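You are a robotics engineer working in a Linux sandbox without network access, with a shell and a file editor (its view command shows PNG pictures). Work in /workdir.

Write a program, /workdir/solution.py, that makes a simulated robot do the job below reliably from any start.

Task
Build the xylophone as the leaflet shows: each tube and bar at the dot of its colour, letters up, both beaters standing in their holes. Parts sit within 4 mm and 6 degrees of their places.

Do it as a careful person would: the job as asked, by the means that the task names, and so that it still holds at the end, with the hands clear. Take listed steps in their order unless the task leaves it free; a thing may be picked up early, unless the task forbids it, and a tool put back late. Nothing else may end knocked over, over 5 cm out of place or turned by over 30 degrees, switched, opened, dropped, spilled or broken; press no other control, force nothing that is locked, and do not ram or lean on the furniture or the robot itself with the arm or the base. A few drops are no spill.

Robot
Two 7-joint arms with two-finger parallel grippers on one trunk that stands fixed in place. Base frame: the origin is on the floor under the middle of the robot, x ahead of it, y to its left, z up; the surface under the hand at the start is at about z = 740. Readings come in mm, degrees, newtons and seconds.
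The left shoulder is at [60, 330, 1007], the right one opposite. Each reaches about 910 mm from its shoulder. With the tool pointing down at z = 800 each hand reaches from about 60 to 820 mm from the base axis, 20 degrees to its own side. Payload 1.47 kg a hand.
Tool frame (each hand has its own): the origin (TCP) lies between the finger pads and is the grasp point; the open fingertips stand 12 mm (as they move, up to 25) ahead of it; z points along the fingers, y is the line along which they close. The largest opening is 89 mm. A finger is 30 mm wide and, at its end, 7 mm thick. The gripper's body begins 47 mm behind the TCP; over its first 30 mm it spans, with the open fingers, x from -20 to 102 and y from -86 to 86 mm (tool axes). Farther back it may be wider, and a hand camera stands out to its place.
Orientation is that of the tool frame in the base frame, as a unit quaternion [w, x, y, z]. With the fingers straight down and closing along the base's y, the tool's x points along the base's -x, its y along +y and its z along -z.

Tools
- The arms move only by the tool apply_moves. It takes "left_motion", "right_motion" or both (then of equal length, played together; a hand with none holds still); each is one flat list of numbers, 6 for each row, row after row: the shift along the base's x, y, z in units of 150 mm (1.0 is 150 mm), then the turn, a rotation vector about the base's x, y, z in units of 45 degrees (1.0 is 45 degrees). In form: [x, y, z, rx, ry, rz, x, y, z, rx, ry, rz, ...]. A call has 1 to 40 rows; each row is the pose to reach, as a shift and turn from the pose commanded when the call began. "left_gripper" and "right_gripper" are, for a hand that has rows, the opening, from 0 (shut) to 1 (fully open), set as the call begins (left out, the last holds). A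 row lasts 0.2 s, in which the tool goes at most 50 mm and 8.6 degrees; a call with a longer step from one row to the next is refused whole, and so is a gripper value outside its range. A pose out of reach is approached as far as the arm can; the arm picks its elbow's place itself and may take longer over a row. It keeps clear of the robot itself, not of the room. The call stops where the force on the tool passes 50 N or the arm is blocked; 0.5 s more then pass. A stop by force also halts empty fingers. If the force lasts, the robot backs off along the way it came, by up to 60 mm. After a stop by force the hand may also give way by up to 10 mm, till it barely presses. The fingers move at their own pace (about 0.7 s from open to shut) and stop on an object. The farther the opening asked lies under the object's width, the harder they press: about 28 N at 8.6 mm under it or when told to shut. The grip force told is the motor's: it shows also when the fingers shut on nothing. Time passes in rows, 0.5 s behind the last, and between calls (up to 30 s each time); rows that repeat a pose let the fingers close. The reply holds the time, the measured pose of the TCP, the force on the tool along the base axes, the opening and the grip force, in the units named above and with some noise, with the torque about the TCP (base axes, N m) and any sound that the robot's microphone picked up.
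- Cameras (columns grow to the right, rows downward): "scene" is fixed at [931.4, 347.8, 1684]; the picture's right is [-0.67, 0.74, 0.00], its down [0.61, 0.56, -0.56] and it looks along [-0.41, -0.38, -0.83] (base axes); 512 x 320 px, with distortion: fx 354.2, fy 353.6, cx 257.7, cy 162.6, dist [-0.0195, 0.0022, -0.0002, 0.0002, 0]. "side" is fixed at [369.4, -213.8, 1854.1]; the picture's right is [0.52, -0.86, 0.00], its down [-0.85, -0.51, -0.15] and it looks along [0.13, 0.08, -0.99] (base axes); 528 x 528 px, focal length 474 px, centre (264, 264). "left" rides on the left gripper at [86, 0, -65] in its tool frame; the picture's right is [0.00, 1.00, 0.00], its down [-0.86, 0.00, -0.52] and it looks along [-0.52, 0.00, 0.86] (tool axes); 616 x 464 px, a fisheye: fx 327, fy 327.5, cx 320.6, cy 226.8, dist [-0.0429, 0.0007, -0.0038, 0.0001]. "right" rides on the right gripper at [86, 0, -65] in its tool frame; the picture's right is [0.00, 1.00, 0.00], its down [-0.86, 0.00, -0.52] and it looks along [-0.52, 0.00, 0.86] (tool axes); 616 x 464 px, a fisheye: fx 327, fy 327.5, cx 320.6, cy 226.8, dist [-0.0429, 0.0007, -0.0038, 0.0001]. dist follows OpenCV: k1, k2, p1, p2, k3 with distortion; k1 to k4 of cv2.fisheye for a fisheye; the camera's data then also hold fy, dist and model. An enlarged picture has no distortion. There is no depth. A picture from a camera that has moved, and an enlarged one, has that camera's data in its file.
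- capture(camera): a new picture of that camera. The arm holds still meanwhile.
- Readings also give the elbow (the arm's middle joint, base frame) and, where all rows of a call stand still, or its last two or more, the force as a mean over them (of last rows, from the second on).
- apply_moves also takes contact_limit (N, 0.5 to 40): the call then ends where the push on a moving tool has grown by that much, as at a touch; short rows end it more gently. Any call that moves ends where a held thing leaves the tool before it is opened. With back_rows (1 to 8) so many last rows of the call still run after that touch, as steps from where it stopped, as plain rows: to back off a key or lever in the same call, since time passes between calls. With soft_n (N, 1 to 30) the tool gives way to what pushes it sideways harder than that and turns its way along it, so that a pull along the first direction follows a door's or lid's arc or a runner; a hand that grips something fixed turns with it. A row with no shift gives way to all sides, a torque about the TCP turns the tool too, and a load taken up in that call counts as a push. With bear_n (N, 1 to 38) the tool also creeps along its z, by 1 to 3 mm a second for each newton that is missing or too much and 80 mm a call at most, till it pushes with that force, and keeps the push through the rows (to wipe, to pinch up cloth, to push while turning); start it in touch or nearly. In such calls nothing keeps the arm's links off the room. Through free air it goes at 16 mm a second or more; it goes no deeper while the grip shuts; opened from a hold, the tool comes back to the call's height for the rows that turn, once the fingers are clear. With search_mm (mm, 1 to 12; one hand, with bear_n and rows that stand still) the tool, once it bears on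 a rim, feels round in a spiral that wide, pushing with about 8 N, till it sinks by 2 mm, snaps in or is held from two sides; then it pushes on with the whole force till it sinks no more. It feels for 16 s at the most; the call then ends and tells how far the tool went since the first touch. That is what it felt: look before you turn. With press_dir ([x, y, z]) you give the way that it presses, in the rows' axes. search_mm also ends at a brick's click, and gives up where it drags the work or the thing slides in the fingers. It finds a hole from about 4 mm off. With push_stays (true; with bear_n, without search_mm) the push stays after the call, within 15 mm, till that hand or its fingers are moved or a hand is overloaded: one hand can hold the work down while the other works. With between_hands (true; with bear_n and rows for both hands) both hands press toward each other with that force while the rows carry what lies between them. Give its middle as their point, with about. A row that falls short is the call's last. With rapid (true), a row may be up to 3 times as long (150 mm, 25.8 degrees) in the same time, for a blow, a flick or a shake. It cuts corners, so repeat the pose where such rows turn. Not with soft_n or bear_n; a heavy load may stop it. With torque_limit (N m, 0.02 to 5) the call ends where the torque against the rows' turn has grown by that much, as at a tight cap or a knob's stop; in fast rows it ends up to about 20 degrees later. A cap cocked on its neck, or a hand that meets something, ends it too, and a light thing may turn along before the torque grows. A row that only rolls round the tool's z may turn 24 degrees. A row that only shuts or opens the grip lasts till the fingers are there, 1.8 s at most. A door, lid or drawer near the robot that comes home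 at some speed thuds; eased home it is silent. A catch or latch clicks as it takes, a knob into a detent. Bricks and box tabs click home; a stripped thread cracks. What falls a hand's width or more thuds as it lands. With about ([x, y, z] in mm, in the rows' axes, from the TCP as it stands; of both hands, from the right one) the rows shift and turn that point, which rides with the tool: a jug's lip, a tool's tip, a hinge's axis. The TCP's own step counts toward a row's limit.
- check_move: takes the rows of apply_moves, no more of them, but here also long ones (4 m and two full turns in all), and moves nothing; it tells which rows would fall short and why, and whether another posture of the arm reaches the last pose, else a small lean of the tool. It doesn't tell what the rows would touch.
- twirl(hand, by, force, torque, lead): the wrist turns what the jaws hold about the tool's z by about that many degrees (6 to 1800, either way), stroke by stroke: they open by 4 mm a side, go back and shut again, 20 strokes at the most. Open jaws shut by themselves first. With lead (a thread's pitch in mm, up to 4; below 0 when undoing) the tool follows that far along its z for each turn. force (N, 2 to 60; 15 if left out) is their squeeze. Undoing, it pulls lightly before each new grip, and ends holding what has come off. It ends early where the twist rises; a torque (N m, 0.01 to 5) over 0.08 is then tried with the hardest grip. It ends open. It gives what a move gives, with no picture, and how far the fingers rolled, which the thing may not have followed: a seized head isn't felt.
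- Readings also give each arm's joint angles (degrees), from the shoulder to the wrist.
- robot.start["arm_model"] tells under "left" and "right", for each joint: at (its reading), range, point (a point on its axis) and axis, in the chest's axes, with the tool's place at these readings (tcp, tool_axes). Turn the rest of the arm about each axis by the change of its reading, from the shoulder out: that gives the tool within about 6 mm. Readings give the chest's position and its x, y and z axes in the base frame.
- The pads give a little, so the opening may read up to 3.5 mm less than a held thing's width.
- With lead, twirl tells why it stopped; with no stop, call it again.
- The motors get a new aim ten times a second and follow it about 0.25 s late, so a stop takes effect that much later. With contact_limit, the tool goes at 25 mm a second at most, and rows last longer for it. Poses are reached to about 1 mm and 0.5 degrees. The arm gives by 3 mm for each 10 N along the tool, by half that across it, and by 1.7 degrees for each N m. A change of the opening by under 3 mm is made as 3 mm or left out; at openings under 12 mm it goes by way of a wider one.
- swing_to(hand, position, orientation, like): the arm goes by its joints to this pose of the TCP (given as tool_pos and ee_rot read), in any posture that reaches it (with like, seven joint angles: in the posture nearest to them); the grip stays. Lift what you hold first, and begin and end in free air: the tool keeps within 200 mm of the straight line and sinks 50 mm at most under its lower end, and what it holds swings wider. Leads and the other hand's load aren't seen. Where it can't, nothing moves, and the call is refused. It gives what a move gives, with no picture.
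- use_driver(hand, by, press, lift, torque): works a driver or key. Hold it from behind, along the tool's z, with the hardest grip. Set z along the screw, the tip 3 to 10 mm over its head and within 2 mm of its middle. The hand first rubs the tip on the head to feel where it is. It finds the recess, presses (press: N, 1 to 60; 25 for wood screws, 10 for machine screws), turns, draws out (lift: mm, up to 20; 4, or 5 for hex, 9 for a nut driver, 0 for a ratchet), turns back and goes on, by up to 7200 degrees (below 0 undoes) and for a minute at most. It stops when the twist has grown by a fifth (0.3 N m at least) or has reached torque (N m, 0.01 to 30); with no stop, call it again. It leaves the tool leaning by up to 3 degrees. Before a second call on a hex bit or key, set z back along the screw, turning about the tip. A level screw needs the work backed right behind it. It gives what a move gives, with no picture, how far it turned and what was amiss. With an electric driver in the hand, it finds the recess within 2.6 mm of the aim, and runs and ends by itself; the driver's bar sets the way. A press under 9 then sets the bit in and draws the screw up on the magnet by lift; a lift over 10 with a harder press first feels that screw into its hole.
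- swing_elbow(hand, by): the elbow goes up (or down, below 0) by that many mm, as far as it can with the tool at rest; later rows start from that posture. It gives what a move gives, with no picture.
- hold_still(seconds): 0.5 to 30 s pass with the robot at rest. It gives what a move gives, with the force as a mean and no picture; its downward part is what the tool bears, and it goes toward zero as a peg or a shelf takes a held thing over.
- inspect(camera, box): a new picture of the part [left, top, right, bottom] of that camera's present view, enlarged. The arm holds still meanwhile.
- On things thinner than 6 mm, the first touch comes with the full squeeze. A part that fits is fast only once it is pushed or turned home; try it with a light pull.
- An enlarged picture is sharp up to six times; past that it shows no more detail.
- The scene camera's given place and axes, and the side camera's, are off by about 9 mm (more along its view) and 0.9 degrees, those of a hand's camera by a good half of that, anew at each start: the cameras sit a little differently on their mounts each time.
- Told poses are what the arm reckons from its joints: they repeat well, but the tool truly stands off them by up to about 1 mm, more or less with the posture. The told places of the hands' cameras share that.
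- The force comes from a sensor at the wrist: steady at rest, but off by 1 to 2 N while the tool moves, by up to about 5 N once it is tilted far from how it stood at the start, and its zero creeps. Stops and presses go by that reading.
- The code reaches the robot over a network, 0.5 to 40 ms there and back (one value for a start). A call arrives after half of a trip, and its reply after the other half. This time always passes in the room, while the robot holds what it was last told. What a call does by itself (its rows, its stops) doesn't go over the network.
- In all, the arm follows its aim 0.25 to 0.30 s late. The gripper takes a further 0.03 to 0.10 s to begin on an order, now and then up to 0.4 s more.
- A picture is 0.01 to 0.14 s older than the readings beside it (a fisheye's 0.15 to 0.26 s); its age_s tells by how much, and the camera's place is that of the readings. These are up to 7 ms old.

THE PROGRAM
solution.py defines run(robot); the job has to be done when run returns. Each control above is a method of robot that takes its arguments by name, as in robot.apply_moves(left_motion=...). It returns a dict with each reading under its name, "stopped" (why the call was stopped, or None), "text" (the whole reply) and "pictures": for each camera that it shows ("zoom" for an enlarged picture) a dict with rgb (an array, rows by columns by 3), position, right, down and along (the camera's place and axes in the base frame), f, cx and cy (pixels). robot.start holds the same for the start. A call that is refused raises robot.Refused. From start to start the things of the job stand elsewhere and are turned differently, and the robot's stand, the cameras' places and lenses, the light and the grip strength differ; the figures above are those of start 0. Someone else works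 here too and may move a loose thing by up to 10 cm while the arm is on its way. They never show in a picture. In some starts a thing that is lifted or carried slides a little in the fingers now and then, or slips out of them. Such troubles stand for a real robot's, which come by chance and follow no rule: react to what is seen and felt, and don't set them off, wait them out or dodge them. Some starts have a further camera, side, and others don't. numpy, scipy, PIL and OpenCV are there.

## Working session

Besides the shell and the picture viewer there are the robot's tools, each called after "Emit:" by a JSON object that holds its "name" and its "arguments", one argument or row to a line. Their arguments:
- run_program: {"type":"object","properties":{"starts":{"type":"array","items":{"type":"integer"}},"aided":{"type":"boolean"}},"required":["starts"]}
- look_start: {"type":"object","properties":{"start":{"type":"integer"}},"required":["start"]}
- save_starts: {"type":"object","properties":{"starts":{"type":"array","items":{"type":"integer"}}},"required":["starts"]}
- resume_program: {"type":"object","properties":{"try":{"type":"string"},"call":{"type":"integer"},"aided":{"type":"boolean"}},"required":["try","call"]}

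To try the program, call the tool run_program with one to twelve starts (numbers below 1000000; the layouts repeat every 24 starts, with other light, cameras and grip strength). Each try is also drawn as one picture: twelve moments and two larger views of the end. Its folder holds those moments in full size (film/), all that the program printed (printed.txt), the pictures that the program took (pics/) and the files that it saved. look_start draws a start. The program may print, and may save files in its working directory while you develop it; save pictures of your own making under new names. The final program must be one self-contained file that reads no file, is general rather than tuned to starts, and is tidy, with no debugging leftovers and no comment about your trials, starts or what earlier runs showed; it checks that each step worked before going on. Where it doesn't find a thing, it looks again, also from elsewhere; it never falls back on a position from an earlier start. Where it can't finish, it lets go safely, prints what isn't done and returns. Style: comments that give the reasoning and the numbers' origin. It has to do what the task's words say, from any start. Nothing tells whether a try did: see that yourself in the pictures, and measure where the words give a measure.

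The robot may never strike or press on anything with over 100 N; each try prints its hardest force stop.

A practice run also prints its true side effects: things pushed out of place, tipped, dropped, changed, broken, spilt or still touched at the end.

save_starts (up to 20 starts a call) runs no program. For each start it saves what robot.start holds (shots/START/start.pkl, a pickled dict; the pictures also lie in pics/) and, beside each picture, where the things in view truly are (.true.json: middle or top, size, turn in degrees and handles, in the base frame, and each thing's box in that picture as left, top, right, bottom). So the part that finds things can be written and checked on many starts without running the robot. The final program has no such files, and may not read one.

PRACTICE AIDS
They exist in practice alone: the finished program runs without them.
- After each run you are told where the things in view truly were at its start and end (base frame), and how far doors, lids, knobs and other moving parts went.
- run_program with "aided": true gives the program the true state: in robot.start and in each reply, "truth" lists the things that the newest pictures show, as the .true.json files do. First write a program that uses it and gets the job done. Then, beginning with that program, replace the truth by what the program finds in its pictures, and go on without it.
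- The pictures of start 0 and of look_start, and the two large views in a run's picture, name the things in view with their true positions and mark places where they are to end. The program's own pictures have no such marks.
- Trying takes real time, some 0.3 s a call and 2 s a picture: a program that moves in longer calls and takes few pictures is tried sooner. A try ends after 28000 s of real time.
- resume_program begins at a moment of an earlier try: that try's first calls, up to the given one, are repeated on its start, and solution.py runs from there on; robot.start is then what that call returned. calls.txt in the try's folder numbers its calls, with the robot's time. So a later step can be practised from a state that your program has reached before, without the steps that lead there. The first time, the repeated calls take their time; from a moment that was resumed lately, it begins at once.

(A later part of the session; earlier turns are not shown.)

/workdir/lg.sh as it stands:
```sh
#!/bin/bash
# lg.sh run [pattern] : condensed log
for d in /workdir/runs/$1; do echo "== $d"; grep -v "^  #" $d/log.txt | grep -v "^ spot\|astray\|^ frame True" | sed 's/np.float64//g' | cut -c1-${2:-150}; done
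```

```bash
cd /workdir; cat src/e_arm.py src/f_plan.py
```

```text
# ---------------------------------------------------------------- the hand

CAMERA = np.array([86.0, 0.0, -65.0])       # in the tool's frame
SIGHT = np.array([-0.517, 0.0, 0.856])
OPEN = 89.0


def fingertip(width):
    """How far the tips stand ahead of the TCP: they swing on 55 mm links, from 12 to 25 mm."""
    return np.sqrt(55.0 ** 2 - (width / 2 - 9) ** 2) - 30.0


def finger_solids(T, width):
    """Pad, backing plate, knuckle and outer link of both fingers, as seen from the side."""
    tip, inner = fingertip(width), width / 2
    solids = []
    for s in (1, -1):
        solids += [Solid(T, (-15, s * inner, tip - 38), (15, s * (inner + 7), tip)),
                   Solid(T, (-12, s * (inner + 7), tip - 40), (12, s * (inner + 13), tip - 7)),
                   Solid(T, (-18, s * (inner + 2), -47), (18, s * (inner + 20), tip - 38)),
                   Solid(T, (-14, s * (inner + 20), -75), (14, s * (inner + 43), tip - 50))]
    return solids


def body_solids(T):
    """The gripper's body, the camera on its bracket and the wrist."""
    return [Solid(T, (-22, -52, -77), (22, 52, -47)), Solid(T, (-46, -56, -160), (40, 56, -77)),
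            Solid(T, (40, -25, -110), (104, 25, -47)), cylinder(T, 55, -300, -160)]


def tool_axes(azimuth, tilt, lean=0.0):
    """Fingers down, camera on the azimuth's side; the fingers then tilted toward that side
    (at 31 degrees the camera looks straight down) and leaned across it."""
    return turn(Z, azimuth) @ turn(X, lean) @ turn(Y, -tilt) @ turn(X, 180)


@functools.lru_cache(None)
def hand_points(width):
    """Points all over the hand, in the tool's frame; closest on the fingers' ends."""
    fingers = finger_solids(np.eye(4), width)
    return np.vstack([*(solid.surface(step) for solid, step in zip(fingers, (4, 4, 9, 12) * 2)),
                      *(solid.surface(22) for solid in body_solids(np.eye(4)))])


def azimuth(T):
    return wrap(heading(T[:3, 1]) + 90)


def backed(T, distance):
    """The tool drawn upward along its pads, so that they don't brush what lies between them."""
    return pose(unit(Z - T[:3, 1] * T[2, 1]) * distance) @ T


class Setback(Exception):
    """A step didn't work out."""


class Lost(Setback):
    """A part is nowhere to be seen."""


class Arm:
    """One arm with its gripper and camera."""

    # From the arm model: the last joint lies 247 mm behind the TCP and 76 mm beside the wrist;
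    # upper arm and forearm measure 298 and 351 mm, and their sum is the longest stretch.
    HAND, OFFSET, UPPER, FORE = 247.0, 76.0, 298.0, 351.0
    LONGEST = UPPER + FORE - 9

    def __init__(self, robot, readings, side):
        self.robot, self.readings, self.side = robot, readings, side
        chest = pose(readings["chest position"], np.transpose(readings["chest axes"]))
        self.shoulder = apply(chest, readings["arm_model"][side]["point"][0])
        self.sign = np.sign(self.shoulder[1])
        self.home = pose((430, self.sign * 450, TABLE + 360)) @ tool_axes(0, 25)
        self.mount, self.white = np.zeros(6), None

    @property
    def tool(self):
        w, *xyz = self.readings[f"{self.side}_ee_rot"]
        axes = Rotation.from_quat([*xyz, w]).as_matrix()
        return pose(self.readings[f"{self.side}_tool_pos"], axes)

    @property
    def width(self):
        return self.readings[f"{self.side}_width"]

    @property
    def holds(self):
        """Whether shut fingers have something between them; a beater's shaft is the thinnest."""
        return self.width > 2.5

    def wrist(self, T):
        """Where the wrist is for that pose of the tool, counted from the shoulder."""
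        axis = T[:3, 2]
        last = T[:3, 3] - self.HAND * axis - self.shoulder
        return last - self.OFFSET * unit(last - axis * (last @ axis))

    def twist(self, T):
        """About the last joint's angle, which ends at 175 degrees each way."""
        return wrap(azimuth(T) - heading(T[:3, 3] - self.HAND * T[:3, 2] - self.shoulder))

    def forearm(self, T):
        """The wrist's place and the direction from it to the elbow, which is taken to be up;
        then the angles by which the hand is bent down and aside from the forearm's own axis."""
        wrist = self.wrist(T)
        stretch, out = norm(wrist), unit(wrist)
        cosine = (self.FORE ** 2 + stretch ** 2 - self.UPPER ** 2) / (2 * self.FORE * stretch)
        cosine = min(1.0, cosine)
        back = unit(Z - out * out[2]) * np.sqrt(1 - cosine ** 2) - out * cosine
        # That axis points 13 degrees lower than the line from the elbow.
        across = unit(np.cross(wrist, Z))
        under = np.cross(across, back) * np.cos(np.radians(13)) + back * np.sin(np.radians(13))
        return self.shoulder + wrist, back, *np.degrees(np.arcsin([under, across] @ T[:3, 2]))

    def strain(self, T):
        """0 for a pose that the arm takes easily, more near its limits, infinite beyond them."""
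        if T[2, 2] > -0.2:
            return np.inf
        wrist, _, down, aside = self.forearm(T)
        stretch, twist = norm(wrist - self.shoulder), abs(self.twist(T))
        if not 190 < stretch < self.LONGEST or twist > 150:
            return np.inf
        # With the hand in line with the forearm or above it, the wrist flips and loses reach.
        bend = np.hypot(down, aside) if down > 0 else abs(aside) + down / 2
        return (2 * ramp(stretch, 590, self.LONGEST) ** 2 + ramp(twist, 20, 150)
                + 8 * ramp(bend, 38, 5) ** 2)

    def flips(self, A, B):
        """Whether the hand passes above the forearm's line on its way from A to B."""
        (down_a, aside_a), (down_b, aside_b) = (self.forearm(T)[2:] for T in (A, B))
        return aside_a * aside_b < 0 and down_a + down_b < 30

    def room(self, poses, width, solids):
        """How far, up to 30 mm, the hand at these poses and the arm stay from the solids."""
        T = poses[0]
        wrist, back, down, aside = self.forearm(T)
        wrists = [wrist]
        if down < 10 - abs(aside) / 4:      # flipped, it hangs below the last joint
            wrists.append(apply(T, -Z * self.HAND) - self.OFFSET * unit(Z - T[:3, 2] * T[2, 2]))
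        hand = np.vstack([apply(P, hand_points(round(width))) for P in poses])
        # The forearm is 55 mm in radius, and the wrist's housing stands out by 80.
        return min(clearance(hand, solids, 30),
                   clearance(wrist + np.outer([70, 140], back), solids) - 55,
                   clearance(np.array(wrists), solids, 112) - 82)

    def within_reach(self, T):
        """T, drawn toward the shoulder as far as it takes."""
        for _ in range(60):
            if norm(self.wrist(T)) < self.LONGEST:
                break
            T = pose(5 * unit((self.shoulder - T[:3, 3]) * [1, 1, 0])) @ T
        return T

    def viewpoint(self, target, bearing, tilt, distance):
        """The tool's pose that aims the camera at the target; bearing 0 is from the shoulder."""
        axes = tool_axes(heading(target - self.shoulder) + bearing, tilt)
        return self.within_reach(pose(target - apply(axes, CAMERA + SIGHT * distance)) @ axes)

    def between(self, A, B, step):
        """Rows of poses from A to B. The tool's axis takes the shortest way, and the roll about
        it the way that stays within the last joint's range."""
        shift = B[:3, 3] - A[:3, 3]
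        swing = unit(np.cross(A[:3, 2], B[:3, 2])) * angle(A[:3, 2], B[:3, 2])
        expected = self.twist(A) - self.twist(B)
        roll = expected + wrap(heading((inv(turn(swing, 1) @ A) @ B)[:2, 0]) - expected)
        # A row may turn by 8.6 degrees at most.
        n = int(max(norm(shift) / step, np.hypot(norm(swing), roll) / min(7.5, step / 2))) + 1
        return [nudge(A, np.r_[shift, swing] * t) @ turn(Z, roll * t)
                for t in np.arange(1, n + 1) / n]

    def call(self, name, **arguments):
        try:
            reply = getattr(self.robot, name)(**arguments)
        except self.robot.Refused as refusal:
            raise Setback(f"the robot refused: {refusal}") from refusal
        self.readings.update(reply)
        return reply["stopped"] and reply["stopped"].split(";")[0]

    def play(self, start, path, opening=None, **options):
        rows = [gap(start, T) / [150, 150, 150, 45, 45, 45] for T in path]
        options[f"{self.side}_motion"] = np.ravel(rows).tolist()
        if opening is not None:
            options[f"{self.side}_gripper"] = min(1.0, float(opening) / OPEN)
        return self.call("apply_moves", **options)

    def move(self, *waypoints, step=40.0, **options):
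        """Goes straight from pose to pose. Returns why it was stopped, or None."""
        path = [self.tool]
        for goal in waypoints:
            if norm(gap(path[-1], goal)) > 0.01 or len(path) == 1:
                path += self.between(path[-1], goal, step)
        path += path[-1:] * 2       # the arm and its pictures lag by up to 0.55 s
        for i in range(0, len(path) - 1, 22):       # 22 rows stay below half a turn
            stopped = self.play(path[i], path[i + 1:i + 23], **options)
            if stopped:
                return stopped
        return None

    def set_fingers(self, opening):
        """Three rows leave the fingers time for a late start."""
        self.play(self.tool, [self.tool] * 3, opening)

    def swing(self, T):
        """Goes by the joints into the posture with the elbow up and the wrist bent down."""
        x, y, z, w = Rotation.from_matrix(T[:3, :3]).as_quat().tolist()
        like = [-self.sign * heading(self.wrist(T)), 0, 0, 100, 0, 90, self.sign * self.twist(T)]
        try:
            return self.call("swing_to", hand=self.side, position=T[:3, 3].tolist(),
                             orientation=[w, x, y, z], like=[float(joint) for joint in like])
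        except Setback:
            return self.move(T)

    def look(self):
        picture = self.robot.capture(camera=self.side)["pictures"][self.side]
        if self.white is None:
            self.white = white_of(picture["rgb"])
        own = finger_solids(self.tool, self.width) + body_solids(self.tool)[:1]
        return View(picture, self.mount, self.white, own)

    def enlarge(self, view, point):
        """What lies round the point in the view just taken, 3.3 times as large."""
        half, size = 92, np.array(view.rgb.shape[1::-1])
        middle = np.clip(view.project(point), half, size - half).astype(int)
        box = np.r_[middle - half, middle + half].tolist()
        reply = self.robot.inspect(camera=self.side, box=box)
        return View(reply["pictures"]["zoom"], self.mount, self.white, view.screens)


# ---------------------------------------------------------------- choosing a grip

HOVER = 60.0        # above the grip: the fingers are clear and the camera is close
SLACKEN = 6.0       # the fingers open by this much to let go; bars lie only 14 mm apart
# Where parts may be left: 50 mm inside the table's near and right edges, and before the leaflet.
ROOM = Solid(np.eye(4), (495, -320, 0), (820, 500, 2000))
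HANDY = 700.0       # beyond this x, the hands reach only some of the grips

# The tool's pose at the part and the fingers' opening on the way there. Then either a grip (with
# the puts on the table, if it can't go to its place directly) or the shift by which it is dragged.
Plan = namedtuple("Plan", "cost arm tool opening grip stands drag", defaults=(None, None, None))
# The part's pose when it is down, and how far above that it may be, or is to be, let go.
Put = namedtuple("Put", "cost goal drop")


def cheapest(options, examine, bound=np.inf):
    """Examines (least possible cost, option) pairs in turn till none can beat the best."""
    best = None
    for least, option in sorted(options, key=lambda pair: pair[0]):
        if least >= bound:
            break
        result = examine(least, option, bound)
        if result and result.cost < bound:
            best, bound = result, result.cost
    return best


def effort(arm, start, T, lift):
    """The arm's strain at T and above it. Turning costs a little, so that a choice is kept."""
    strain = arm.strain(T)
    if strain == np.inf:
        return strain
    return max(strain, arm.strain(raised(T, lift))) + norm(gap(start, T)[3:]) / 150


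def reluctance(part, T):
    """What has failed once would likely fail again."""
    return 7 * sum(norm(gap(T, missed)) < 20 for missed in part.missed)


def best_pick(arm, part, grip, solids, bound):
    def examine(cost, option, _):
        T, wider = option
        if arm.room([T], grip.span, solids) < 0.5:
            return None
        if wider and clearance(part.points(raised(T @ grip.T, 5)), solids) < 3:
            return None
        for margin in (16, 8):
            opening = min(grip.span + wider + margin, OPEN)
            free = arm.room([backed(T, d) for d in (0, 18, 40, 80)], opening, solids)
            if free > 1.5:
                cost += 2 * ramp(free, 6, 1.5) + ramp(margin, 16, 8) + reluctance(part, T)
                return Plan(cost, arm, T, opening, grip)
        return None

    options = []
    for spin, skew in itertools.product(part.spins, [s for s in part.skews if abs(s) / 6 < bound]):
        T = part.T @ turn(Z, spin) @ inv(grip.T)
        if skew:
            pivot = pose(apply(T, (-8 * np.sign(T[2, 0]), 0, 18)))      # where the pads meet it
            T = pivot @ turn(Z, skew) @ inv(pivot) @ T
        options.append((abs(skew) / 6 + effort(arm, arm.tool, T, part.lift), (T, 0.75 * abs(skew))))
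    return cheapest(options, examine, bound)


def best_put(arm, start, part, grip, puts, solids, bound=np.inf):
    """The best of the puts, spun as suits the arm and let go as low as the hand has room for."""
    def examine(cost, put, _):
        for drop in np.arange(0, put.drop + 0.1, 2):
            T = raised(put.goal, drop) @ inv(grip.T)
            way_out = (backed(T, d) for d in (0, 12, 30, 60))
            if all(arm.room([P], grip.span + SLACKEN, solids) > 1.5 for P in way_out):
                cost += reluctance(part, put.goal @ inv(grip.T))
                return Put(cost + drop / 5 + 4 * arm.flips(start, T), put.goal, drop)
        return None

    options = []
    for spin in part.spins:
        spun = turn(Z, spin)
        hand = spun @ inv(grip.T)
        options += [(put.cost + effort(arm, start, put.goal @ hand, part.travel + 10),
                     put._replace(goal=put.goal @ spun)) for put in puts if put.cost < bound]
    return cheapest(options, examine, bound)


def best_drag(arm, part, solids):
    """A way to draw the part into the open, with the shut fingers' tips pressed on its top."""
    points = part.points(part.T)
    middle, lowest = points.mean(0), points[:, 2].min()
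    axis = np.linalg.svd(points - middle, full_matrices=False)[2][0]
    along, extent = heading(axis), (points - middle) @ axis
    # What it rests on is not in its way.
    beside = [s for s in solids if s.high[2] > lowest + 6]

    def gaps(shift):
        return clearance((points + shift)[:, None], beside, 50)

    def examine(cost, option, _):
        T, shift = option
        way = [pose(shift * t) @ T for t in (0.3, 0.6, 1)]
        if arm.strain(way[-1]) < np.inf and arm.room(way, 0, solids) > 2:
            return Plan(cost, arm, T, 14, drag=shift)
        return None

    # Where to: not into anything or off the deck, and best to an open, handy spot that is new.
    shifts, tight = [], np.clip(gaps(0).min(), -8, 0) - 2
    for yaw, distance in itertools.product(along + np.arange(0, 360, 22.5), (20, 48, 90)):
        shift = turn(Z, yaw)[:3, 0] * distance
        goal, cramped = middle + shift, 50 - gaps(shift).mean()
        borne = clearance(np.array([[*goal[:2], lowest - 50]]), solids) < -10
        if borne and all(gaps(shift * t).min() > tight for t in np.linspace(0.2, 1, 5)):
            outlying = max(0, ROOM.distance(goal) + 20, goal[0] - HANDY - 40)
            again = sum(norm(goal - spot) < 30 for spot in part.stood)
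            shifts.append((cramped / 2 + outlying / 5 + distance / 20 + 10 * again, shift))
    # How: with the hand's lowest point on its middle, or else near one of its ends.
    options = []
    for yaw, tilt, lean in itertools.product(along + np.arange(0, 360, 30), (0, 31, 50, -20),
                                             (0, 22, -22, 40, -40)):
        axes = tool_axes(yaw, tilt, lean)
        hand = apply(axes, hand_points(0))
        tip = hand[hand[:, 2] < hand[:, 2].min() + 1].mean(0)
        for extra, at in zip((2, 0, 2), np.linspace(extent.min() + 12, extent.max() - 12, 3)):
            top = np.r_[(middle + at * axis)[:2], points[np.abs(extent - at) < 8, 2].max()]
            T = pose(top - tip) @ axes
            least = extra + abs(tilt) / 60 + abs(lean) / 20 + effort(arm, arm.tool, T, HOVER)
            if (least < np.inf and arm.room([T], 0, solids) > 2
                    and arm.room([backed(T, HOVER)], 14, solids) > 2):
                least += reluctance(part, T)
                options += [(least + cost, (T, shift)) for cost, shift in shifts]
    return cheapest(options, examine)
```

```bash
cd /workdir; cat src/g_scene.py
```

```text
# ---------------------------------------------------------------- where things are

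CERTAIN = 0.85      # a mark that not even a recorder's joint gets, which is much like a tube
SURE = 0.8          # true fits mostly get marks above this
FAIR = 0.72         # chance fits stay below this
LIKELY = 0.6        # worth a closer look
ASLANT = 47         # the hand's tilt for a look without the glare that comes from straight above
CELL = 4.0
CELLS = grid(np.arange(440, 841, CELL), np.arange(-400, 521, CELL), [TABLE]).reshape(101, -1, 3)


def table(top):
    return Solid(np.eye(4), (0, -900, 0), (1200, 900, top))


class Scene:
    """Keeps track of the frame and the parts, and takes the hands round them."""

    def __init__(self, robot):
        readings = dict(robot.start)
        self.left, self.right = Arm(robot, readings, "left"), Arm(robot, readings, "right")
        self.frame, self.board = Frame(), Board()
        self.tubes, self.bars = [Tube(i) for i in range(6)], [Bar(i) for i in range(6)]
        self.beaters = [Beater(i, self.board) for i in range(2)]
        self.parts = [*self.tubes, *self.bars, *self.beaters]
        self.even = np.zeros(CELLS.shape[:2])   # how far round each cell no edge was seen
        self.arm = None                         # the one that is away from home
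        self.surveyed, self.stock = [], []      # the table's first pictures, and all found in them

    def solids(self, without=None):
        solids = [] if self.frame.T is None else self.frame.solids(self.frame.T)
        for part in self.parts:
            if part is not without and part.T is not None:
                solids += part.solids(part.T)
        return solids + self.board.block

    def obstacles(self, part, level=TABLE + 5):
        """Also what is low: the tubes' board, and the table as high as the other boards on it."""
        return [*self.solids(part), *self.board.slab, table(np.clip(level, TABLE, TABLE + 5))]

    # ------------------------------------------------------------ getting about

    def go(self, *waypoints, **options):
        stopped = self.arm.move(*waypoints, **options)
        if stopped:
            raise Setback(f"the {self.arm.side} arm was stopped: {stopped}")

    def carry(self, goal, load=(), droop=0.0):
        """Takes hand and load to the goal, no higher than keeps them 15 mm clear on the way.

        The frame is easily pushed, so it is cleared even if the load hangs lower by the droop.
        """
        arm = self.arm
        points = np.vstack([hand_points(round(arm.width))[::3], *(s.surface(8) for s in load)])
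        solids = [*self.solids(), table(TABLE + 25)]        # for low things that aren't known
        if droop > 15:
            solids.append(self.frame.solids(raised(self.frame.T, Frame.PIN_TOP + droop - 15))[0])
        way = [arm.tool, *arm.between(arm.tool, goal, 16)]
        heights = []
        for T in way:
            clear = (rise for rise in range(0, 300, 8)
                     if clearance(apply(T, points) + Z * rise, solids, 20) > 15)
            heights.append(T[2, 3] + next(clear, 300))
        # Rise a step early and sink a step late, and don't dip between two obstacles.
        heights, highest_so_far = maximum_filter1d(heights, 3), np.maximum.accumulate
        heights = np.minimum(highest_so_far(heights), highest_so_far(heights[::-1])[::-1])
        way = [arm.within_reach(raised(T, z - T[2, 3])) for T, z in zip(way, heights)]
        self.go(*way, goal, step=24)

    def travel(self, arm, goal, opening):
        """Takes an empty hand to the goal: on a long way up, across by the joints, and down."""
        if self.arm not in (None, arm):
            self.park()
        self.arm = arm
        if norm(gap(arm.tool, goal)) < 70:
            self.carry(goal)
            if abs(arm.width - opening) > 10:
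                arm.set_fingers(opening)
            return
        # A swing may sink by 50 mm. Nothing stands higher than the beaters, wherever they are.
        top = max([TABLE + 180, *(p.T[2, 3] for p in self.beaters if p.T is not None)]) + 75
        hand = hand_points(OPEN)
        up, over = (arm.within_reach(raised(T, max(0, top - apply(T, hand)[:, 2].min())))
                    for T in (arm.tool, goal))
        if norm(gap(arm.tool, up)) > 5:
            self.go(up)
        if arm.swing(over):
            raise Setback(f"the {arm.side} arm was stopped on its way")
        self.go(goal, opening=opening)

    def park(self):
        if self.arm:
            self.travel(self.arm, self.arm.home, OPEN)
            self.arm = None

    def look_at(self, target, distance, tilt=31, bearing=0, arm=None):
        """A picture from that far, or from higher where the hand has no room."""
        if arm is None:
            near = self.left if target[1] > 0 else self.right
            arm = self.arm if self.arm and target[1] * self.arm.sign > -100 else near
        T = arm.viewpoint(np.asarray(target, float), bearing * arm.sign, tilt, distance)
        while arm.room([T], OPEN, self.solids()) < 25:
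            T = arm.within_reach(raised(T, 15))
        self.travel(arm, T, OPEN)
        return arm.look()

    # ------------------------------------------------------------ the frame

    def fit_frame(self, view, guess, screens=()):
        slack = [10, 10, 10, 1.5, 1.5, 4]       # enough for a camera not yet calibrated
        for reach in (8, 3):
            built_in = [s for p in self.parts if p.seated for s in p.solids(guess @ p.place)]
            fit = Fit(view, self.frame, guess, slack, reach, [*screens, *built_in])
            guess = fit.T
        return fit

    def spot_frame(self, view, screens=()):
        """The frame's fit, wherever it stands in the picture; None if it isn't there."""
        layers = self.frame.template([bar.slot for bar in self.bars if bar.seated])
        fits = [self.fit_frame(view, pose((x, y, DECK)) @ turn(Z, yaw + half), screens)
                for _, x, y, yaw in scan(view, layers, (600, 0), 280, np.arange(0, 360, 4), 4, 6)
                for half in (0, 180)]
        best = max(fits, key=lambda fit: fit.support * ramp(fit.count, 0, 100))
        return best if best.support > 0.77 and best.count > 80 else None

    def set_frame(self, T):
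        self.frame.T = T
        for part in self.parts:
            if part.seated:
                part.T = T @ part.place

    def find_frame(self, arm):
        for x, y, height in ((590, 120, 380), (540, 20, 320), (680, 40, 340), (600, 250, 340)):
            fit = self.spot_frame(self.look_at((x, y * arm.sign, DECK), height, arm=arm))
            if fit:
                return self.set_frame(fit.T)
        raise Setback("the frame wasn't found")

    def review_frame(self):
        if not self.follow_frame(self.look_at(self.frame.T[:3, 3], 280)):
            self.find_frame(self.arm)

    def calibrate_camera(self, arm):
        """The frame is seen from all round; what is left over is the camera's mount error."""
        for _ in range(3):
            if self.frame.T is None:
                self.find_frame(arm)
            fits = []
            # Only views off its middle tell the camera's roll from the frame's turn.
            for x, y, bearing, tilt in ((0, 130, 70, 31), (0, 0, -40, 52), (0, -80, -70, 31),
                                        (-100, 0, 0, 31), (0, 0, 0, 15)):
                target = self.frame.T[:3, 3] + (x, y * arm.sign, 0)
                view = self.look_at(target, 260, tilt, bearing, arm)
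                fit = self.fit_frame(view, self.frame.T)
                if fit.support < 0.77:
                    fit = self.spot_frame(view)
                if fit:
                    fits.append(fit)
                    self.frame.T = fit.T
            if len(fits) >= 4:
                mount, T, misfit = calibrate(fits)
                if misfit < 5:
                    arm.mount = mount
                    return self.set_frame(T)
            self.frame.T = None
        raise Setback(f"the {arm.side} camera couldn't be calibrated")

    def follow_frame(self, view, screens=()):
        """Measures the frame anew. Returns False if it is seen not to be where it was."""
        screens = [*screens, *(s for p in self.parts if p.T is not None for s in p.solids(p.T))]
        level = pose((*self.frame.T[:2, 3], DECK)) @ turn(Z, heading(self.frame.T[:3, 0]))
        fit = Fit(view, self.frame, level, [2, 2, 0.5, 0.1, 0.1, 1], 3, screens)
        if fit.support < SURE:
            wider = Fit(view, self.frame, level, [8, 8, 0.5, 0.1, 0.1, 3], 8, screens)
            fit = wider if wider.support > max(fit.support + 0.1, FAIR) else fit
        if fit.count > 60 and fit.support > 0.6:
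            self.set_frame(fit.T)
        return fit.count <= 60 or fit.support > 0.6

    # ------------------------------------------------------------ the parts

    def stranger(self, part, T):
        """Whether some other thing of the part's colour has lain there from the beginning."""
        upper = apply(T, part.outline(T)[0])
        return part.stuff in COLOURS and any(
            ((view.sample(part.stuff, view.project(upper)[None]) > 0.6) & view.sees(upper)
             & ~hidden(view.eye, upper, self.stock, 15)).mean() > 0.15 for view in self.surveyed)

    def spot(self, view, part, centre, radius, rests, mistaken=()):
        """The part's best sighting in the picture, as (mark, pose)."""
        screens = self.solids(part)
        twins = [solid for other in self.parts if other is not part and other.stuff == part.stuff
                 and other.T is not None for solid in other.solids(other.T)]

        def possible(T):
            """Not inside the frame, in mid-air or off the table, and not the other part of its
            colour, seen nearer than it is."""
            beyond, points = 2 * apply(T, part.outline(T)[0]) - view.eye, part.points(T)
            return (screens[0].distance(T[:3, 3]) > 0
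                    and clearance(points, [*screens, table(TABLE + 20)]) < 25
                    and 330 < points[:, 0].mean() < 900
                    and hidden(view.eye, beyond, twins, 2).mean() < 0.5
                    and all(norm(apply(T, part.middle) - wrong) > 15 for wrong in mistaken))

        def weigh(sightings, handicap=0.0):
            return [(mark - handicap - 0.17 * (mark > 0.5 and self.stranger(part, T)), T)
                    for mark, T in sightings if possible(T)]

        found = [(0.0, None)]
        for order, rest in enumerate(rests):
            found += weigh(part.sightings(view, rest, centre, radius, screens), 0.03 * (order > 0))
            found.sort(key=lambda sighting: -sighting[0])
            if found[0][0] > CERTAIN:
                return found[0]
        better = weigh(part.shake(view, mark, T, screens) for mark, T in found[:4] if mark > 0.35)
        return max([found[0], *better], key=lambda sighting: sighting[0])

    def note_even_spots(self, view):
        seen = view.sees(CELLS.reshape(-1, 3), self.solids()[:1]).reshape(self.even.shape)
        even = seen & (view.sample("uneven", view.project(CELLS)) < 0.5)
        radius = CELL * cv2.distanceTransform(np.uint8(even), cv2.DIST_L2, 5)
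        self.even = np.maximum(self.even, radius)

    def survey(self, arm, parts, spots):
        """Looks down on the spots and keeps each part's best sighting. Returns the pictures."""
        marks, views = dict.fromkeys(parts, LIKELY), []
        for x, y in spots:
            views.append(view := self.look_at((x, y, TABLE), 370, arm=arm))
            self.note_even_spots(view)
            for part in parts:
                if marks[part] < SURE + 0.1:
                    mark, T = self.spot(view, part, view.eye, 290, part.rests()[:part.comes])
                    if mark > marks[part]:
                        marks[part], part.T = mark, T
        return views

    def take_stock(self):
        """Finds all the things: the bars lie on the right, the tubes and beaters on the left."""
        self.calibrate_camera(self.right)
        views = self.survey(self.right, self.bars, [(540, -300), (720, -300)])
        self.calibrate_camera(self.left)
        views += self.survey(self.left, self.tubes + self.beaters,
                             [(500, 170), (500, 360), (690, 280)])
        self.surveyed, self.stock = views, self.solids()
        self.note_board()

    def note_board(self):
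        """The beaters tell roughly where their board is, and its outline tells the rest."""
        if all(beater.T is not None for beater in self.beaters):
            a, b = sorted((beater.T[:2, 3] for beater in self.beaters), key=lambda point: -point[1])
            if abs(norm(b - a) - 80) < 15:
                guess = pose((*(a + b) / 2, TABLE)) @ turn(Z, heading(b - a) + 90)
                view = self.look_at(apply(guess, X * Board.FRONT / 2), 300)
                fit = Fit(view, self.board, guess, [3, 3, 0.1, 0.1, 0.1, 3], 15, self.solids())
                self.board.put(fit.T)

    def confirm(self, part):
        """A look-alike doesn't stay where it is when it is seen nearer and from other sides."""
        for bearing in (0, 50, -50):
            before = apply(part.T, part.middle)
            mark = self.look_closely(self.look_at(before, 220, ASLANT, bearing), part)
            if mark <= LIKELY:
                return False
            doubtful = norm(apply(part.T, part.middle) - before) > 12 or self.stranger(part, part.T)
            if part.seated or mark > (CERTAIN if doubtful else FAIR):
                return True
        return False

    def search(self, part):
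        """Looks for the part all over the table, beginning where it was last."""
        first, mistaken = part.last_seen, []
        rests = part.rests() + part.odd_rests()
        spots = sorted(grid([500, 700], np.linspace(-380, 380, 5)), key=lambda p: norm(p - first))
        for spot in [first, *spots, *(spot + (90, 60) for spot in spots[:4])]:
            view = self.look_at((*spot, TABLE), 370, ASLANT if spot is first else 31)
            self.note_even_spots(view)
            for _ in range(2):
                mark, part.T = self.spot(view, part, view.eye, 250, rests, mistaken)
                if mark < LIKELY:
                    break
                mistaken.append(apply(part.T, part.middle))
                if self.confirm(part):
                    return
            part.lose(first)
        raise Lost("it wasn't found")

    def look_closely(self, view, wanted):
        """Measures the wanted part and its neighbours anew, and returns the wanted one's mark."""
        centre = apply(wanted.T, wanted.middle)
        for part in [p for p in self.parts if p is not wanted and not p.seated] + [wanted]:
            mark, T, rests, screens = 0.0, None, part.rests(), self.solids(part)
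            if part.T is not None:
                middle = apply(part.T, part.middle)
                if part is not wanted and (norm(middle - centre) > 170
                                           or part.in_sight(view, part.T, screens) < 0.7):
                    continue
                mark, T = part.shake(view, *part.judge(view, part.T, screens), screens)
                rests.insert(0, pose(-middle * [1, 1, 0]) @ part.T)
            if mark < SURE:
                again = self.spot(view, part, centre if T is None else middle, 130, rests)
                if again[0] > mark + 0.05:
                    mark, T = again
            if mark > (LIKELY if part is wanted else SURE):
                part.T = T
            elif part.T is not None and (part is wanted or mark < 0.35):
                part.lose(middle)
        if mark > LIKELY and norm((wanted.T - self.frame.T @ wanted.place)[:3, 3]) < 10:
            self.check(view, wanted)
        return mark

    def check(self, view, part):
        """Notes whether the part is seen to sit in its place."""
        self.follow_frame(view)
        place = self.frame.T @ part.place
        part.seated = part.sits(view, place, self.solids(part))
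        if part.seated:
            part.T = place
```

```bash
cd /workdir; cat src/h_job.py
```

```text
# ---------------------------------------------------------------- the job

ATTEMPTS = 24       # for each part; a fall may cost three to four
TOUCH = 5           # N; the force reading is off by up to 2 N while the tool moves


class Job(Scene):
    """Takes the parts to their places one by one."""

    def __init__(self, robot):
        super().__init__(robot)
        self.grip = None        # how the hand at work holds its part
        self.trust = 0.0        # the support of the fit which told that
        self.misses = []        # the offsets at which the part didn't go in, in this grip

    # ------------------------------------------------------------ planning

    def places(self, part):
        """Puts in its place, where it may be let go once it is 8 mm in."""
        return [Put(cost, self.frame.T @ part.place @ lean, min(30, part.travel - 8))
                for cost, lean in part.leeway]

    def stands(self, arm, part):
        """Puts on even, open spots of the table, turned so that the next grip comes easily."""
        solids, puts = self.solids(part), []
        here = arm.tool[:3, 3] if part.T is None else part.T[:3, 3]
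        costs = (6 * ramp(self.even, 30, 12) + norm(CELLS - here, axis=2) / 150
                 + 6 * ramp(clearance(CELLS[:, :, None] + Z * 20, solids, 130), 130, 30))
        costs[(ROOM.distance(CELLS) > -20) | (CELLS[..., 0] > HANDY)] = np.inf
        for spot in part.stood:
            costs += 6 * (norm(CELLS - spot, axis=2) < 70)
        for _ in range(6):
            best = np.unravel_index(costs.argmin(), costs.shape)
            spot, facing = CELLS[best], heading(arm.shoulder - CELLS[best])
            for cost, attitude in part.stands:
                rest = part.resting(attitude, TABLE + 5)
                for yaw in part.yaws(rest, 30):
                    T = pose(spot * [1, 1, 0]) @ turn(Z, yaw) @ rest
                    points = part.points(T)
                    free = clearance(points, solids)
                    if free > 12 and ROOM.distance(points).max() < 0:
                        askew = abs(abs(wrap(yaw - facing)) - 70) / 30 * (rest[2, 2] < 0.1)
                        cells = ((points - CELLS[0, 0])[:, :2] / CELL).astype(int)
                        rough = 6 * ramp(self.even[tuple(cells.T)], 12, 0).mean()
                        cramped = 4 * ramp(free, 60, 12)
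                        puts.append(Put(costs[best] + cost + askew + rough + cramped, T, 14))
            costs[norm(CELLS - spot, axis=2) < 70] = np.inf
        return puts

    def plan(self, part):
        """Directly to its place if one grip serves at both ends. Else it is set down for a new
        grip, and if there is no room for any grip, it is dragged."""
        solids = self.obstacles(part, part.points(part.T)[:, 2].min())
        at_put = self.obstacles(part)
        arms = [self.left, self.right][::1 if part.T[1, 3] > -60 else -1]

        def examine(cost, option, bound):
            arm, grip, puts = option
            pick = best_pick(arm, part, grip, solids, bound - cost)
            if pick is None:
                return None
            cost += pick.cost
            put = best_put(arm, pick.tool, part, grip, puts, at_put, bound - cost)
            stands = None if puts is places else puts
            return put and pick._replace(cost=cost + put.cost, stands=stands)

        def directly():
            # To line a part up, the camera has to look down on it, and between the fingers.
            sighted = [g for g in grips if g.span > 10
                       and angle(apply(inv(g.T), CAMERA) - part.leads.mean(0), Z) < 50]
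            return cheapest([(grip.cost + 6 * (arm is arms[1]), (arm, grip, places))
                             for arm in arms for grip in sighted], examine)

        def by_a_stand(arm):
            stands = self.stands(arm, part)
            return cheapest([(grip.cost, (arm, grip, stands)) for grip in grips], examine)

        def by_a_drag():
            return best_drag(arms[0], part, solids) or best_drag(arms[1], part, solids)

        grips, places = part.grips(), self.places(part)
        # Something unknown may be in the fingers' way, so every fourth try is a drag.
        plan = (part.fumbles % 4 == 3 and by_a_drag() or directly() or by_a_stand(arms[0])
                or by_a_stand(arms[1]) or by_a_drag())
        if not plan:
            part.lose(part.T[:3, 3])
            raise Setback("no hand has room and reach to take it")
        return plan

    # ------------------------------------------------------------ taking a part

    def look_from(self, hover, plan, part):
        """Measures the part from the hover. From there it may be hidden, or at the picture's
        edge; so if it isn't clear, a look from straight above is taken too."""
        self.travel(plan.arm, hover, plan.opening)
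        known = part.T
        mark = self.look_closely(self.arm.look(), part)
        if mark < SURE and not part.seated:
            seen, part.T = part.T, known
            view = self.look_at(apply(known, part.middle), 200, arm=plan.arm)
            if self.look_closely(view, part) < mark and not part.seated:
                part.T = seen
            self.travel(plan.arm, hover, plan.opening)

    def approach(self, part):
        """Brings a hand over the part and returns the plan, or None if the part is in its place.

        The part may be moved while the arm is on its way, so the last look comes last.
        """
        seen_from = None
        for attempt in range(8):
            if part.T is None:
                self.search(part)
            if part.seated:
                return None
            plan, before = self.plan(part), apply(part.T, part.middle)
            hover = plan.arm.within_reach(backed(plan.tool, HOVER))
            if seen_from is not None and plan.arm is self.arm and norm(gap(seen_from, hover)) < 18:
                return plan
            self.look_from(hover, plan, part)
            seen_from = None if part.T is None else hover
            if part.T is None:
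                part.missed.append(plan.tool)
            # In a tight spot each look may favour another grip, and one of them has to be tried.
            elif attempt > 2 and not part.seated and norm(apply(part.T, part.middle) - before) < 6:
                return plan._replace(tool=pose(apply(part.T, part.middle) - before) @ plan.tool)
        raise Setback("it couldn't be seen clearly")

    def pick(self, part, plan):
        arm = self.arm
        part.missed.append(plan.tool)
        part.fumbles += 1
        # A lying beater is thin, and a picture tells its height badly; so the table is felt for.
        feel = 12 * (part in self.beaters and part.T[2, 2] < 0.5)
        touched = arm.move(backed(plan.tool, 40), backed(plan.tool, -feel), step=5,
                           opening=plan.opening, contact_limit=TOUCH + 1)
        off = gap(plan.tool, arm.tool)[:3]
        if off[2] > 4 or norm(off) > 4 + feel:
            raise Setback("the fingers met something on the way down")
        if touched:         # the tips come forward as they shut
            self.go(raised(arm.tool, 2))
        arm.set_fingers(0)
        # Taken askew, it may only turn once it is lifted.
        widest = max(plan.grip.span + 8, plan.opening - 16)
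        if not arm.holds or not plan.grip.span - 8 < arm.width < widest:
            raise Setback(f"the fingers shut to {arm.width:.0f} mm, not {plan.grip.span:.0f}")
        # The fingers centre the part between them.
        astray = (inv(arm.tool) @ plan.tool @ plan.grip.T - plan.grip.T)[:3, 3]
        self.grip = plan.grip._replace(T=pose(astray * [1, 0, 1]) @ plan.grip.T)
        self.trust, self.misses = 0.0, []
        part.missed.pop()
        part.fumbles = 0
        part.lose(part.T[:3, 3])
        self.go(raised(arm.tool, part.lift), step=15)

    def drag(self, part, plan):
        """The pads hold better than the table, so the part comes along under the fingertips."""
        arm = self.arm
        part.fumbles = 0
        arm.set_fingers(0)
        self.go(backed(plan.tool, 14))
        # Something low may be in its way, so this drag isn't to be tried twice.
        part.stood += [apply(part.T, part.middle) + plan.drag * t for t in (0, 1)]
        if not arm.move(raised(plan.tool, -14), step=2, contact_limit=TOUCH):
            raise Setback("the fingertips didn't meet it")
        self.go(pose(plan.drag) @ arm.tool, step=5, bear_n=6, press_dir=[0, 0, -1])
        part.T = pose(plan.drag) @ part.T
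        self.go(backed(arm.tool, HOVER))

    # ------------------------------------------------------------ with the part in hand

    @property
    def held(self):
        """The pose of the part in the hand."""
        return self.arm.tool @ self.grip.T

    def feel_hold(self):
        if not self.arm.holds:
            raise Setback("it slipped out of the fingers")

    def refit(self, view, shape, play, pivot, slides):
        """The shape's fit where the held part was or, if that is poor, where it may have slid to.

        The slides are shifts, and turns about the pivot, in the tool's axes.
        """
        tool = self.arm.tool

        def fit(guess, slack=play):
            return Fit(view, shape, tool @ guess, slack, 3, axes=tool[:3, :3])

        # Without clear signs, as with a tube's floor in the shade, it is taken not to have turned.
        best, unturned = fit(self.grip.T), fit(self.grip.T, [*play[:3], 0.25, 0.25, 0.25])
        if unturned.support > best.support - 0.02:
            best = unturned
        # A miss is a sign of its own that the part isn't held as thought.
        good, lead = (0.9, 0.04) if self.misses else (SURE, 0.08)
        if best.support < good:
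            other = best
            for slide in sorted(slides, key=norm):
                slid = fit(nudge(pose(pivot), slide) @ pose(-pivot) @ self.grip.T)
                other = max(other, slid, key=lambda f: f.support)
                if other.support > 0.93:
                    break
            if other.support > best.support + lead:
                best = other
        return best if best.support > 0.55 else None

    def slants(self, angles):
        """Slides that lean the held part's axis toward one pad or the other."""
        return np.outer(angles, np.r_[0, 0, 0, unit(np.cross(Y, self.grip.T[:3, 2]))])

    def measure_grip(self, view, part):
        """Where the part is in the fingers now. It can slide and turn between the pads, and
        friction may hold it a little aslant, as it lay."""
        shape, turns = (part.ball, [0]) if part in self.beaters else (part, np.arange(-30, 31, 5))
        slides = [*grid(np.arange(-12, 13, 6), [0], [-5, 0, 5, 10], [0], turns, [0]),
                  *grid([-6, 0, 6], [0], [0, 6], [0], np.arange(-90, 91, 5), [0]),
                  *self.slants(np.arange(-12, 13, 3))]
        fit = self.refit(view, shape, part.play, Z * 17, slides)
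        if fit is None:
            raise Setback("it isn't seen well in the fingers")
        # A small change that is seen less clearly comes from edges behind the part.
        held = inv(self.arm.tool) @ fit.T
        if fit.support > self.trust - 0.03 or norm(gap(self.grip.T, held)) > 2.5:
            self.grip, self.trust = self.grip._replace(T=held), fit.support

    def measure_tip(self, view, beater):
        """A beater's tip and its socket are a mere 9 pixels wide, so the picture is enlarged."""
        close = self.arm.enlarge(view, apply(self.held, beater.leads[0]))
        # It may have stood a little aslant when it was taken, and swung between the pads since.
        swings = np.outer(np.arange(-24, 24.1, 1.5), np.r_[0, 0, 0, Y])
        for shape, swing, slides in ((beater.shaft, 0.05, self.slants(np.arange(-6, 7))),
                                     (beater.tip, 2, swings)):
            play = [0.01, 0.01, 0.01, 1, swing, 1]
            fit = self.refit(close, shape, play, self.grip.T[:3, 3], slides)
            if fit:
                self.grip = self.grip._replace(T=inv(self.arm.tool) @ fit.T)
        socket = self.frame.T @ pose(Frame.SOCKETS[beater.slot])
        shaft = cylinder(self.held, 2, -beater.length, 0)
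        fit = Fit(close, self.frame.socket, socket, [4, 4, 0.01, 1, 1, 1], 6, [shaft])
        if fit.support > 0.65:
            self.set_frame(pose(gap(socket, fit.T)[:3]) @ self.frame.T)

    def steer(self, goal, **options):
        """Takes the held part straight to that pose. Returns whether it touched something."""
        T = goal @ inv(self.grip.T)
        stopped = self.arm.move(T, **options)
        self.feel_hold()
        if not stopped and norm(gap(self.arm.tool, T)[:3]) > 5:
            raise Setback("the arm doesn't reach there")
        return bool(stopped)

    def choose_put(self, part, puts):
        put = best_put(self.arm, self.arm.tool, part, self.grip, puts, self.obstacles(part))
        if put is None:
            raise Setback("it can't be put there as it is held")
        return put

    def hover(self, part, put, offset):
        """Carries the part to so far from the put and measures it there."""
        T = put.goal @ inv(self.grip.T)
        over = self.arm.within_reach(pose(offset) @ T)
        # Till it has been seen in the fingers, it may have swung down between the pads.
        points = part.points(self.grip.T)
        droop = norm(points, axis=1).max() + (points @ over[2, :3]).min()
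        self.carry(over, part.solids(self.grip.T), 0 if self.trust else droop)
        self.feel_hold()
        if norm(gap(self.arm.tool, over)[:3]) > 5:
            part.missed.append(T)
            raise Setback("the arm doesn't reach there")
        view = self.arm.look()
        self.measure_grip(view, part)
        return view

    def line_up(self, part, offset):
        """Holds the part so far from where it enters, and measures it and the frame in one
        picture. Returns the put."""
        put = self.choose_put(part, self.places(part))
        for _ in range(4):
            shift = self.frame.T[:3, :3] @ (offset + Z * part.travel)
            view = self.hover(part, put, shift)
            if not self.follow_frame(view, part.solids(self.held)):
                self.go(self.arm.within_reach(raised(self.arm.tool, 130)))
                fit = self.spot_frame(self.arm.look(), part.solids(self.held))
                if fit is None:
                    raise Setback("the frame isn't seen where it was")
                self.set_frame(fit.T)
            elif part in self.beaters:
                self.measure_tip(view, part)
            put = self.choose_put(part, self.places(part))
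            if norm(gap(self.held, pose(shift) @ put.goal)) < 4 + offset[2] / 3:
                break
        return put

    def likeliest(self, part):
        """Where the hole most likely is after the misses so far, counted from where it is seen.

        The arm lands up to 0.5 mm off its aim, which is most of the clearance. If the part has
        turned between the pads unseen, it is much farther off, but only along them.
        """
        spots = grid(np.arange(-6, 6.1, 0.5), np.arange(-6, 6.1, 0.5), [0])     # in clearances
        off, across = norm(spots, axis=1), spots @ self.arm.tool[:3, 1]
        odds = np.exp(-(off / 2) ** 2) + 0.4 * np.exp(-(off / 6) ** 2 - across ** 2)
        for miss in self.misses:
            odds *= 0.5 + ramp(norm(spots[:, :2] - miss[:2] / part.clearance, axis=1), 0.5, 1.5)
        return spots[odds.argmax()] * part.clearance

    def insert(self, part):
        """Tries gently to enter. A miss may turn the part in the fingers, so it is measured
        anew each time; after eight misses, a new grip is the better hope."""
        while len(self.misses) < 8:
            self.line_up(part, part.lookout)
            put = self.line_up(part, Z * 10)
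            entry = raised(put.goal, part.travel)
            aim = pose(self.likeliest(part)) @ entry
            self.steer(raised(aim, 7))
            self.steer(raised(aim, 4))
            if not self.steer(raised(aim, -8), step=1.5, contact_limit=TOUCH):
                # On from where it went in. Should it bind, it slides home once it is let go.
                # A beater's tip may have passed beside the frame, so the hole's bottom is felt for.
                T, feel = self.held, 10 * (part in self.beaters and put.drop == 0)
                down = raised(T, put.goal[2, 3] + put.drop - feel - T[2, 3])
                if not self.steer(down, step=4, contact_limit=TOUCH + 1) and feel:
                    raise Setback("its tip has missed the frame")
                self.let_go(part)
                self.check(self.arm.look(), part)
                if not part.seated:
                    raise Setback("it isn't seen in its place")
                return
            self.misses.append((apply(self.held, part.leads) - apply(entry, part.leads)).mean(0))
            self.trust = 0.0
            self.steer(raised(aim, 20))
        raise Setback("it doesn't go in")

    def set_down(self, part, stands):
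        """Sets the held part on the table, or as gently as can be right where it is."""
        arm = self.arm
        with contextlib.suppress(Setback):
            self.hover(part, self.choose_put(part, stands), Z * 45)
            goal = self.choose_put(part, stands).goal
            self.carry(raised(goal, 15) @ inv(self.grip.T), part.solids(self.grip.T))
        self.feel_hold()
        down = raised(arm.tool, TABLE - 6 - part.points(self.held)[:, 2].min())
        arm.move(arm.within_reach(down), step=3, contact_limit=TOUCH)
        self.feel_hold()
        self.let_go(part)
        part.stood.append(apply(part.T, part.middle))

    def let_go(self, part):
        arm = self.arm
        part.T, self.grip = self.held, None
        arm.set_fingers(max(arm.width + SLACKEN + 1, 14))   # in a hold, the opening reads low
        self.go(backed(arm.tool, 28), step=10)
        self.go(arm.within_reach(backed(arm.tool, 30)))

    def recover(self, part):
        """After a setback: leaves the hand empty and in free air."""
        arm = self.arm
        if self.grip and arm.holds:
            self.trust = 0.0
            with contextlib.suppress(Setback):
                return self.set_down(part, self.stands(arm, part))
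        if self.grip:
            part.lose(self.held[:3, 3])
            self.grip = None
        if arm:
            arm.set_fingers(max(arm.width + SLACKEN, 36))
            arm.move(arm.within_reach(backed(arm.tool, HOVER)))

    # ------------------------------------------------------------ the whole

    def install(self, part):
        """Works on the part till it is seen in its place, or three approaches in a row fail."""
        fruitless, upset = 0, False
        for _ in range(ATTEMPTS):
            if part.seated or fruitless == 3:
                return
            fruitless += 1
            try:
                if upset:
                    self.review_frame()
                    upset = False
                plan = self.approach(part)
                fruitless = 0
                if plan is None:
                    return
                if plan.grip is None:
                    self.drag(part, plan)
                    continue
                self.pick(part, plan)
                if plan.stands:
                    self.set_down(part, plan.stands)
                else:
                    self.insert(part)
            except Setback as setback:
                print(f"{part.name}: {setback}")
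                if isinstance(setback, Lost):
                    return
                self.recover(part)
                upset = True

    def inspect(self):
        """A last look at all that shows; the tubes were checked before they were covered."""
        self.review_frame()
        for parts in (self.bars[:3], self.bars[3:], self.beaters):
            middle = np.mean([part.place[:3, 3] for part in parts], 0)
            view = self.look_at(apply(self.frame.T, middle), 230, 20)
            for part in parts:
                if part.seated:
                    self.check(view, part)

    def build(self):
        for arm in (self.left, self.right):
            arm.swing(arm.home)
        self.take_stock()
        for _ in range(2):
            for part in self.parts:
                # A bar would cover the hole for its tube.
                if part not in self.bars or self.tubes[part.slot].seated:
                    self.install(part)
            self.inspect()
            if all(part.seated for part in self.parts):
                break


def run(robot):
    job = Job(robot)
    for step in (job.build, job.park):
        try:
            step()
        except Setback as setback:
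            print(setback)
    missing = [part.name for part in job.parts if not part.seated]
    print("Not in place: " + ", ".join(missing) if missing else "The xylophone is built.")
```

```bash
cd /workdir; ls runs | tail -15; cat runs/024_start107/printed.txt | head -30; ./lg.sh 024_start107 170 | grep -n -i "purple bar" | head -40
```

```text
023_start96
023_start97
023_start99
024_start106
024_start107
024_start109
024_start110
024_start111
024_start114
024_start115
024_start116
024_start117
024_start118
024_start119
024_start98
blue tube: the left arm was stopped: stopped in row 4 (left hand): the held thing left the tool
green bar: the right arm was stopped: stopped in row 4 (right hand): the held thing left the tool
purple bar: it can't be put there as it is held
purple bar: it can't be put there as it is held
purple bar: it doesn't go in
purple bar: the fingers shut to 0 mm, not 32
The xylophone is built.
104:INSTALL purple bar call 329 cpu 105
160: CHECK v107 purple bar 0.98 [0.9 -0.5 -2 0.4 0.3 0.1] 
191: CHECK v126 purple bar 0.99 [0.9 -0.3 -3 -0.4 0.2 0.5] 
```

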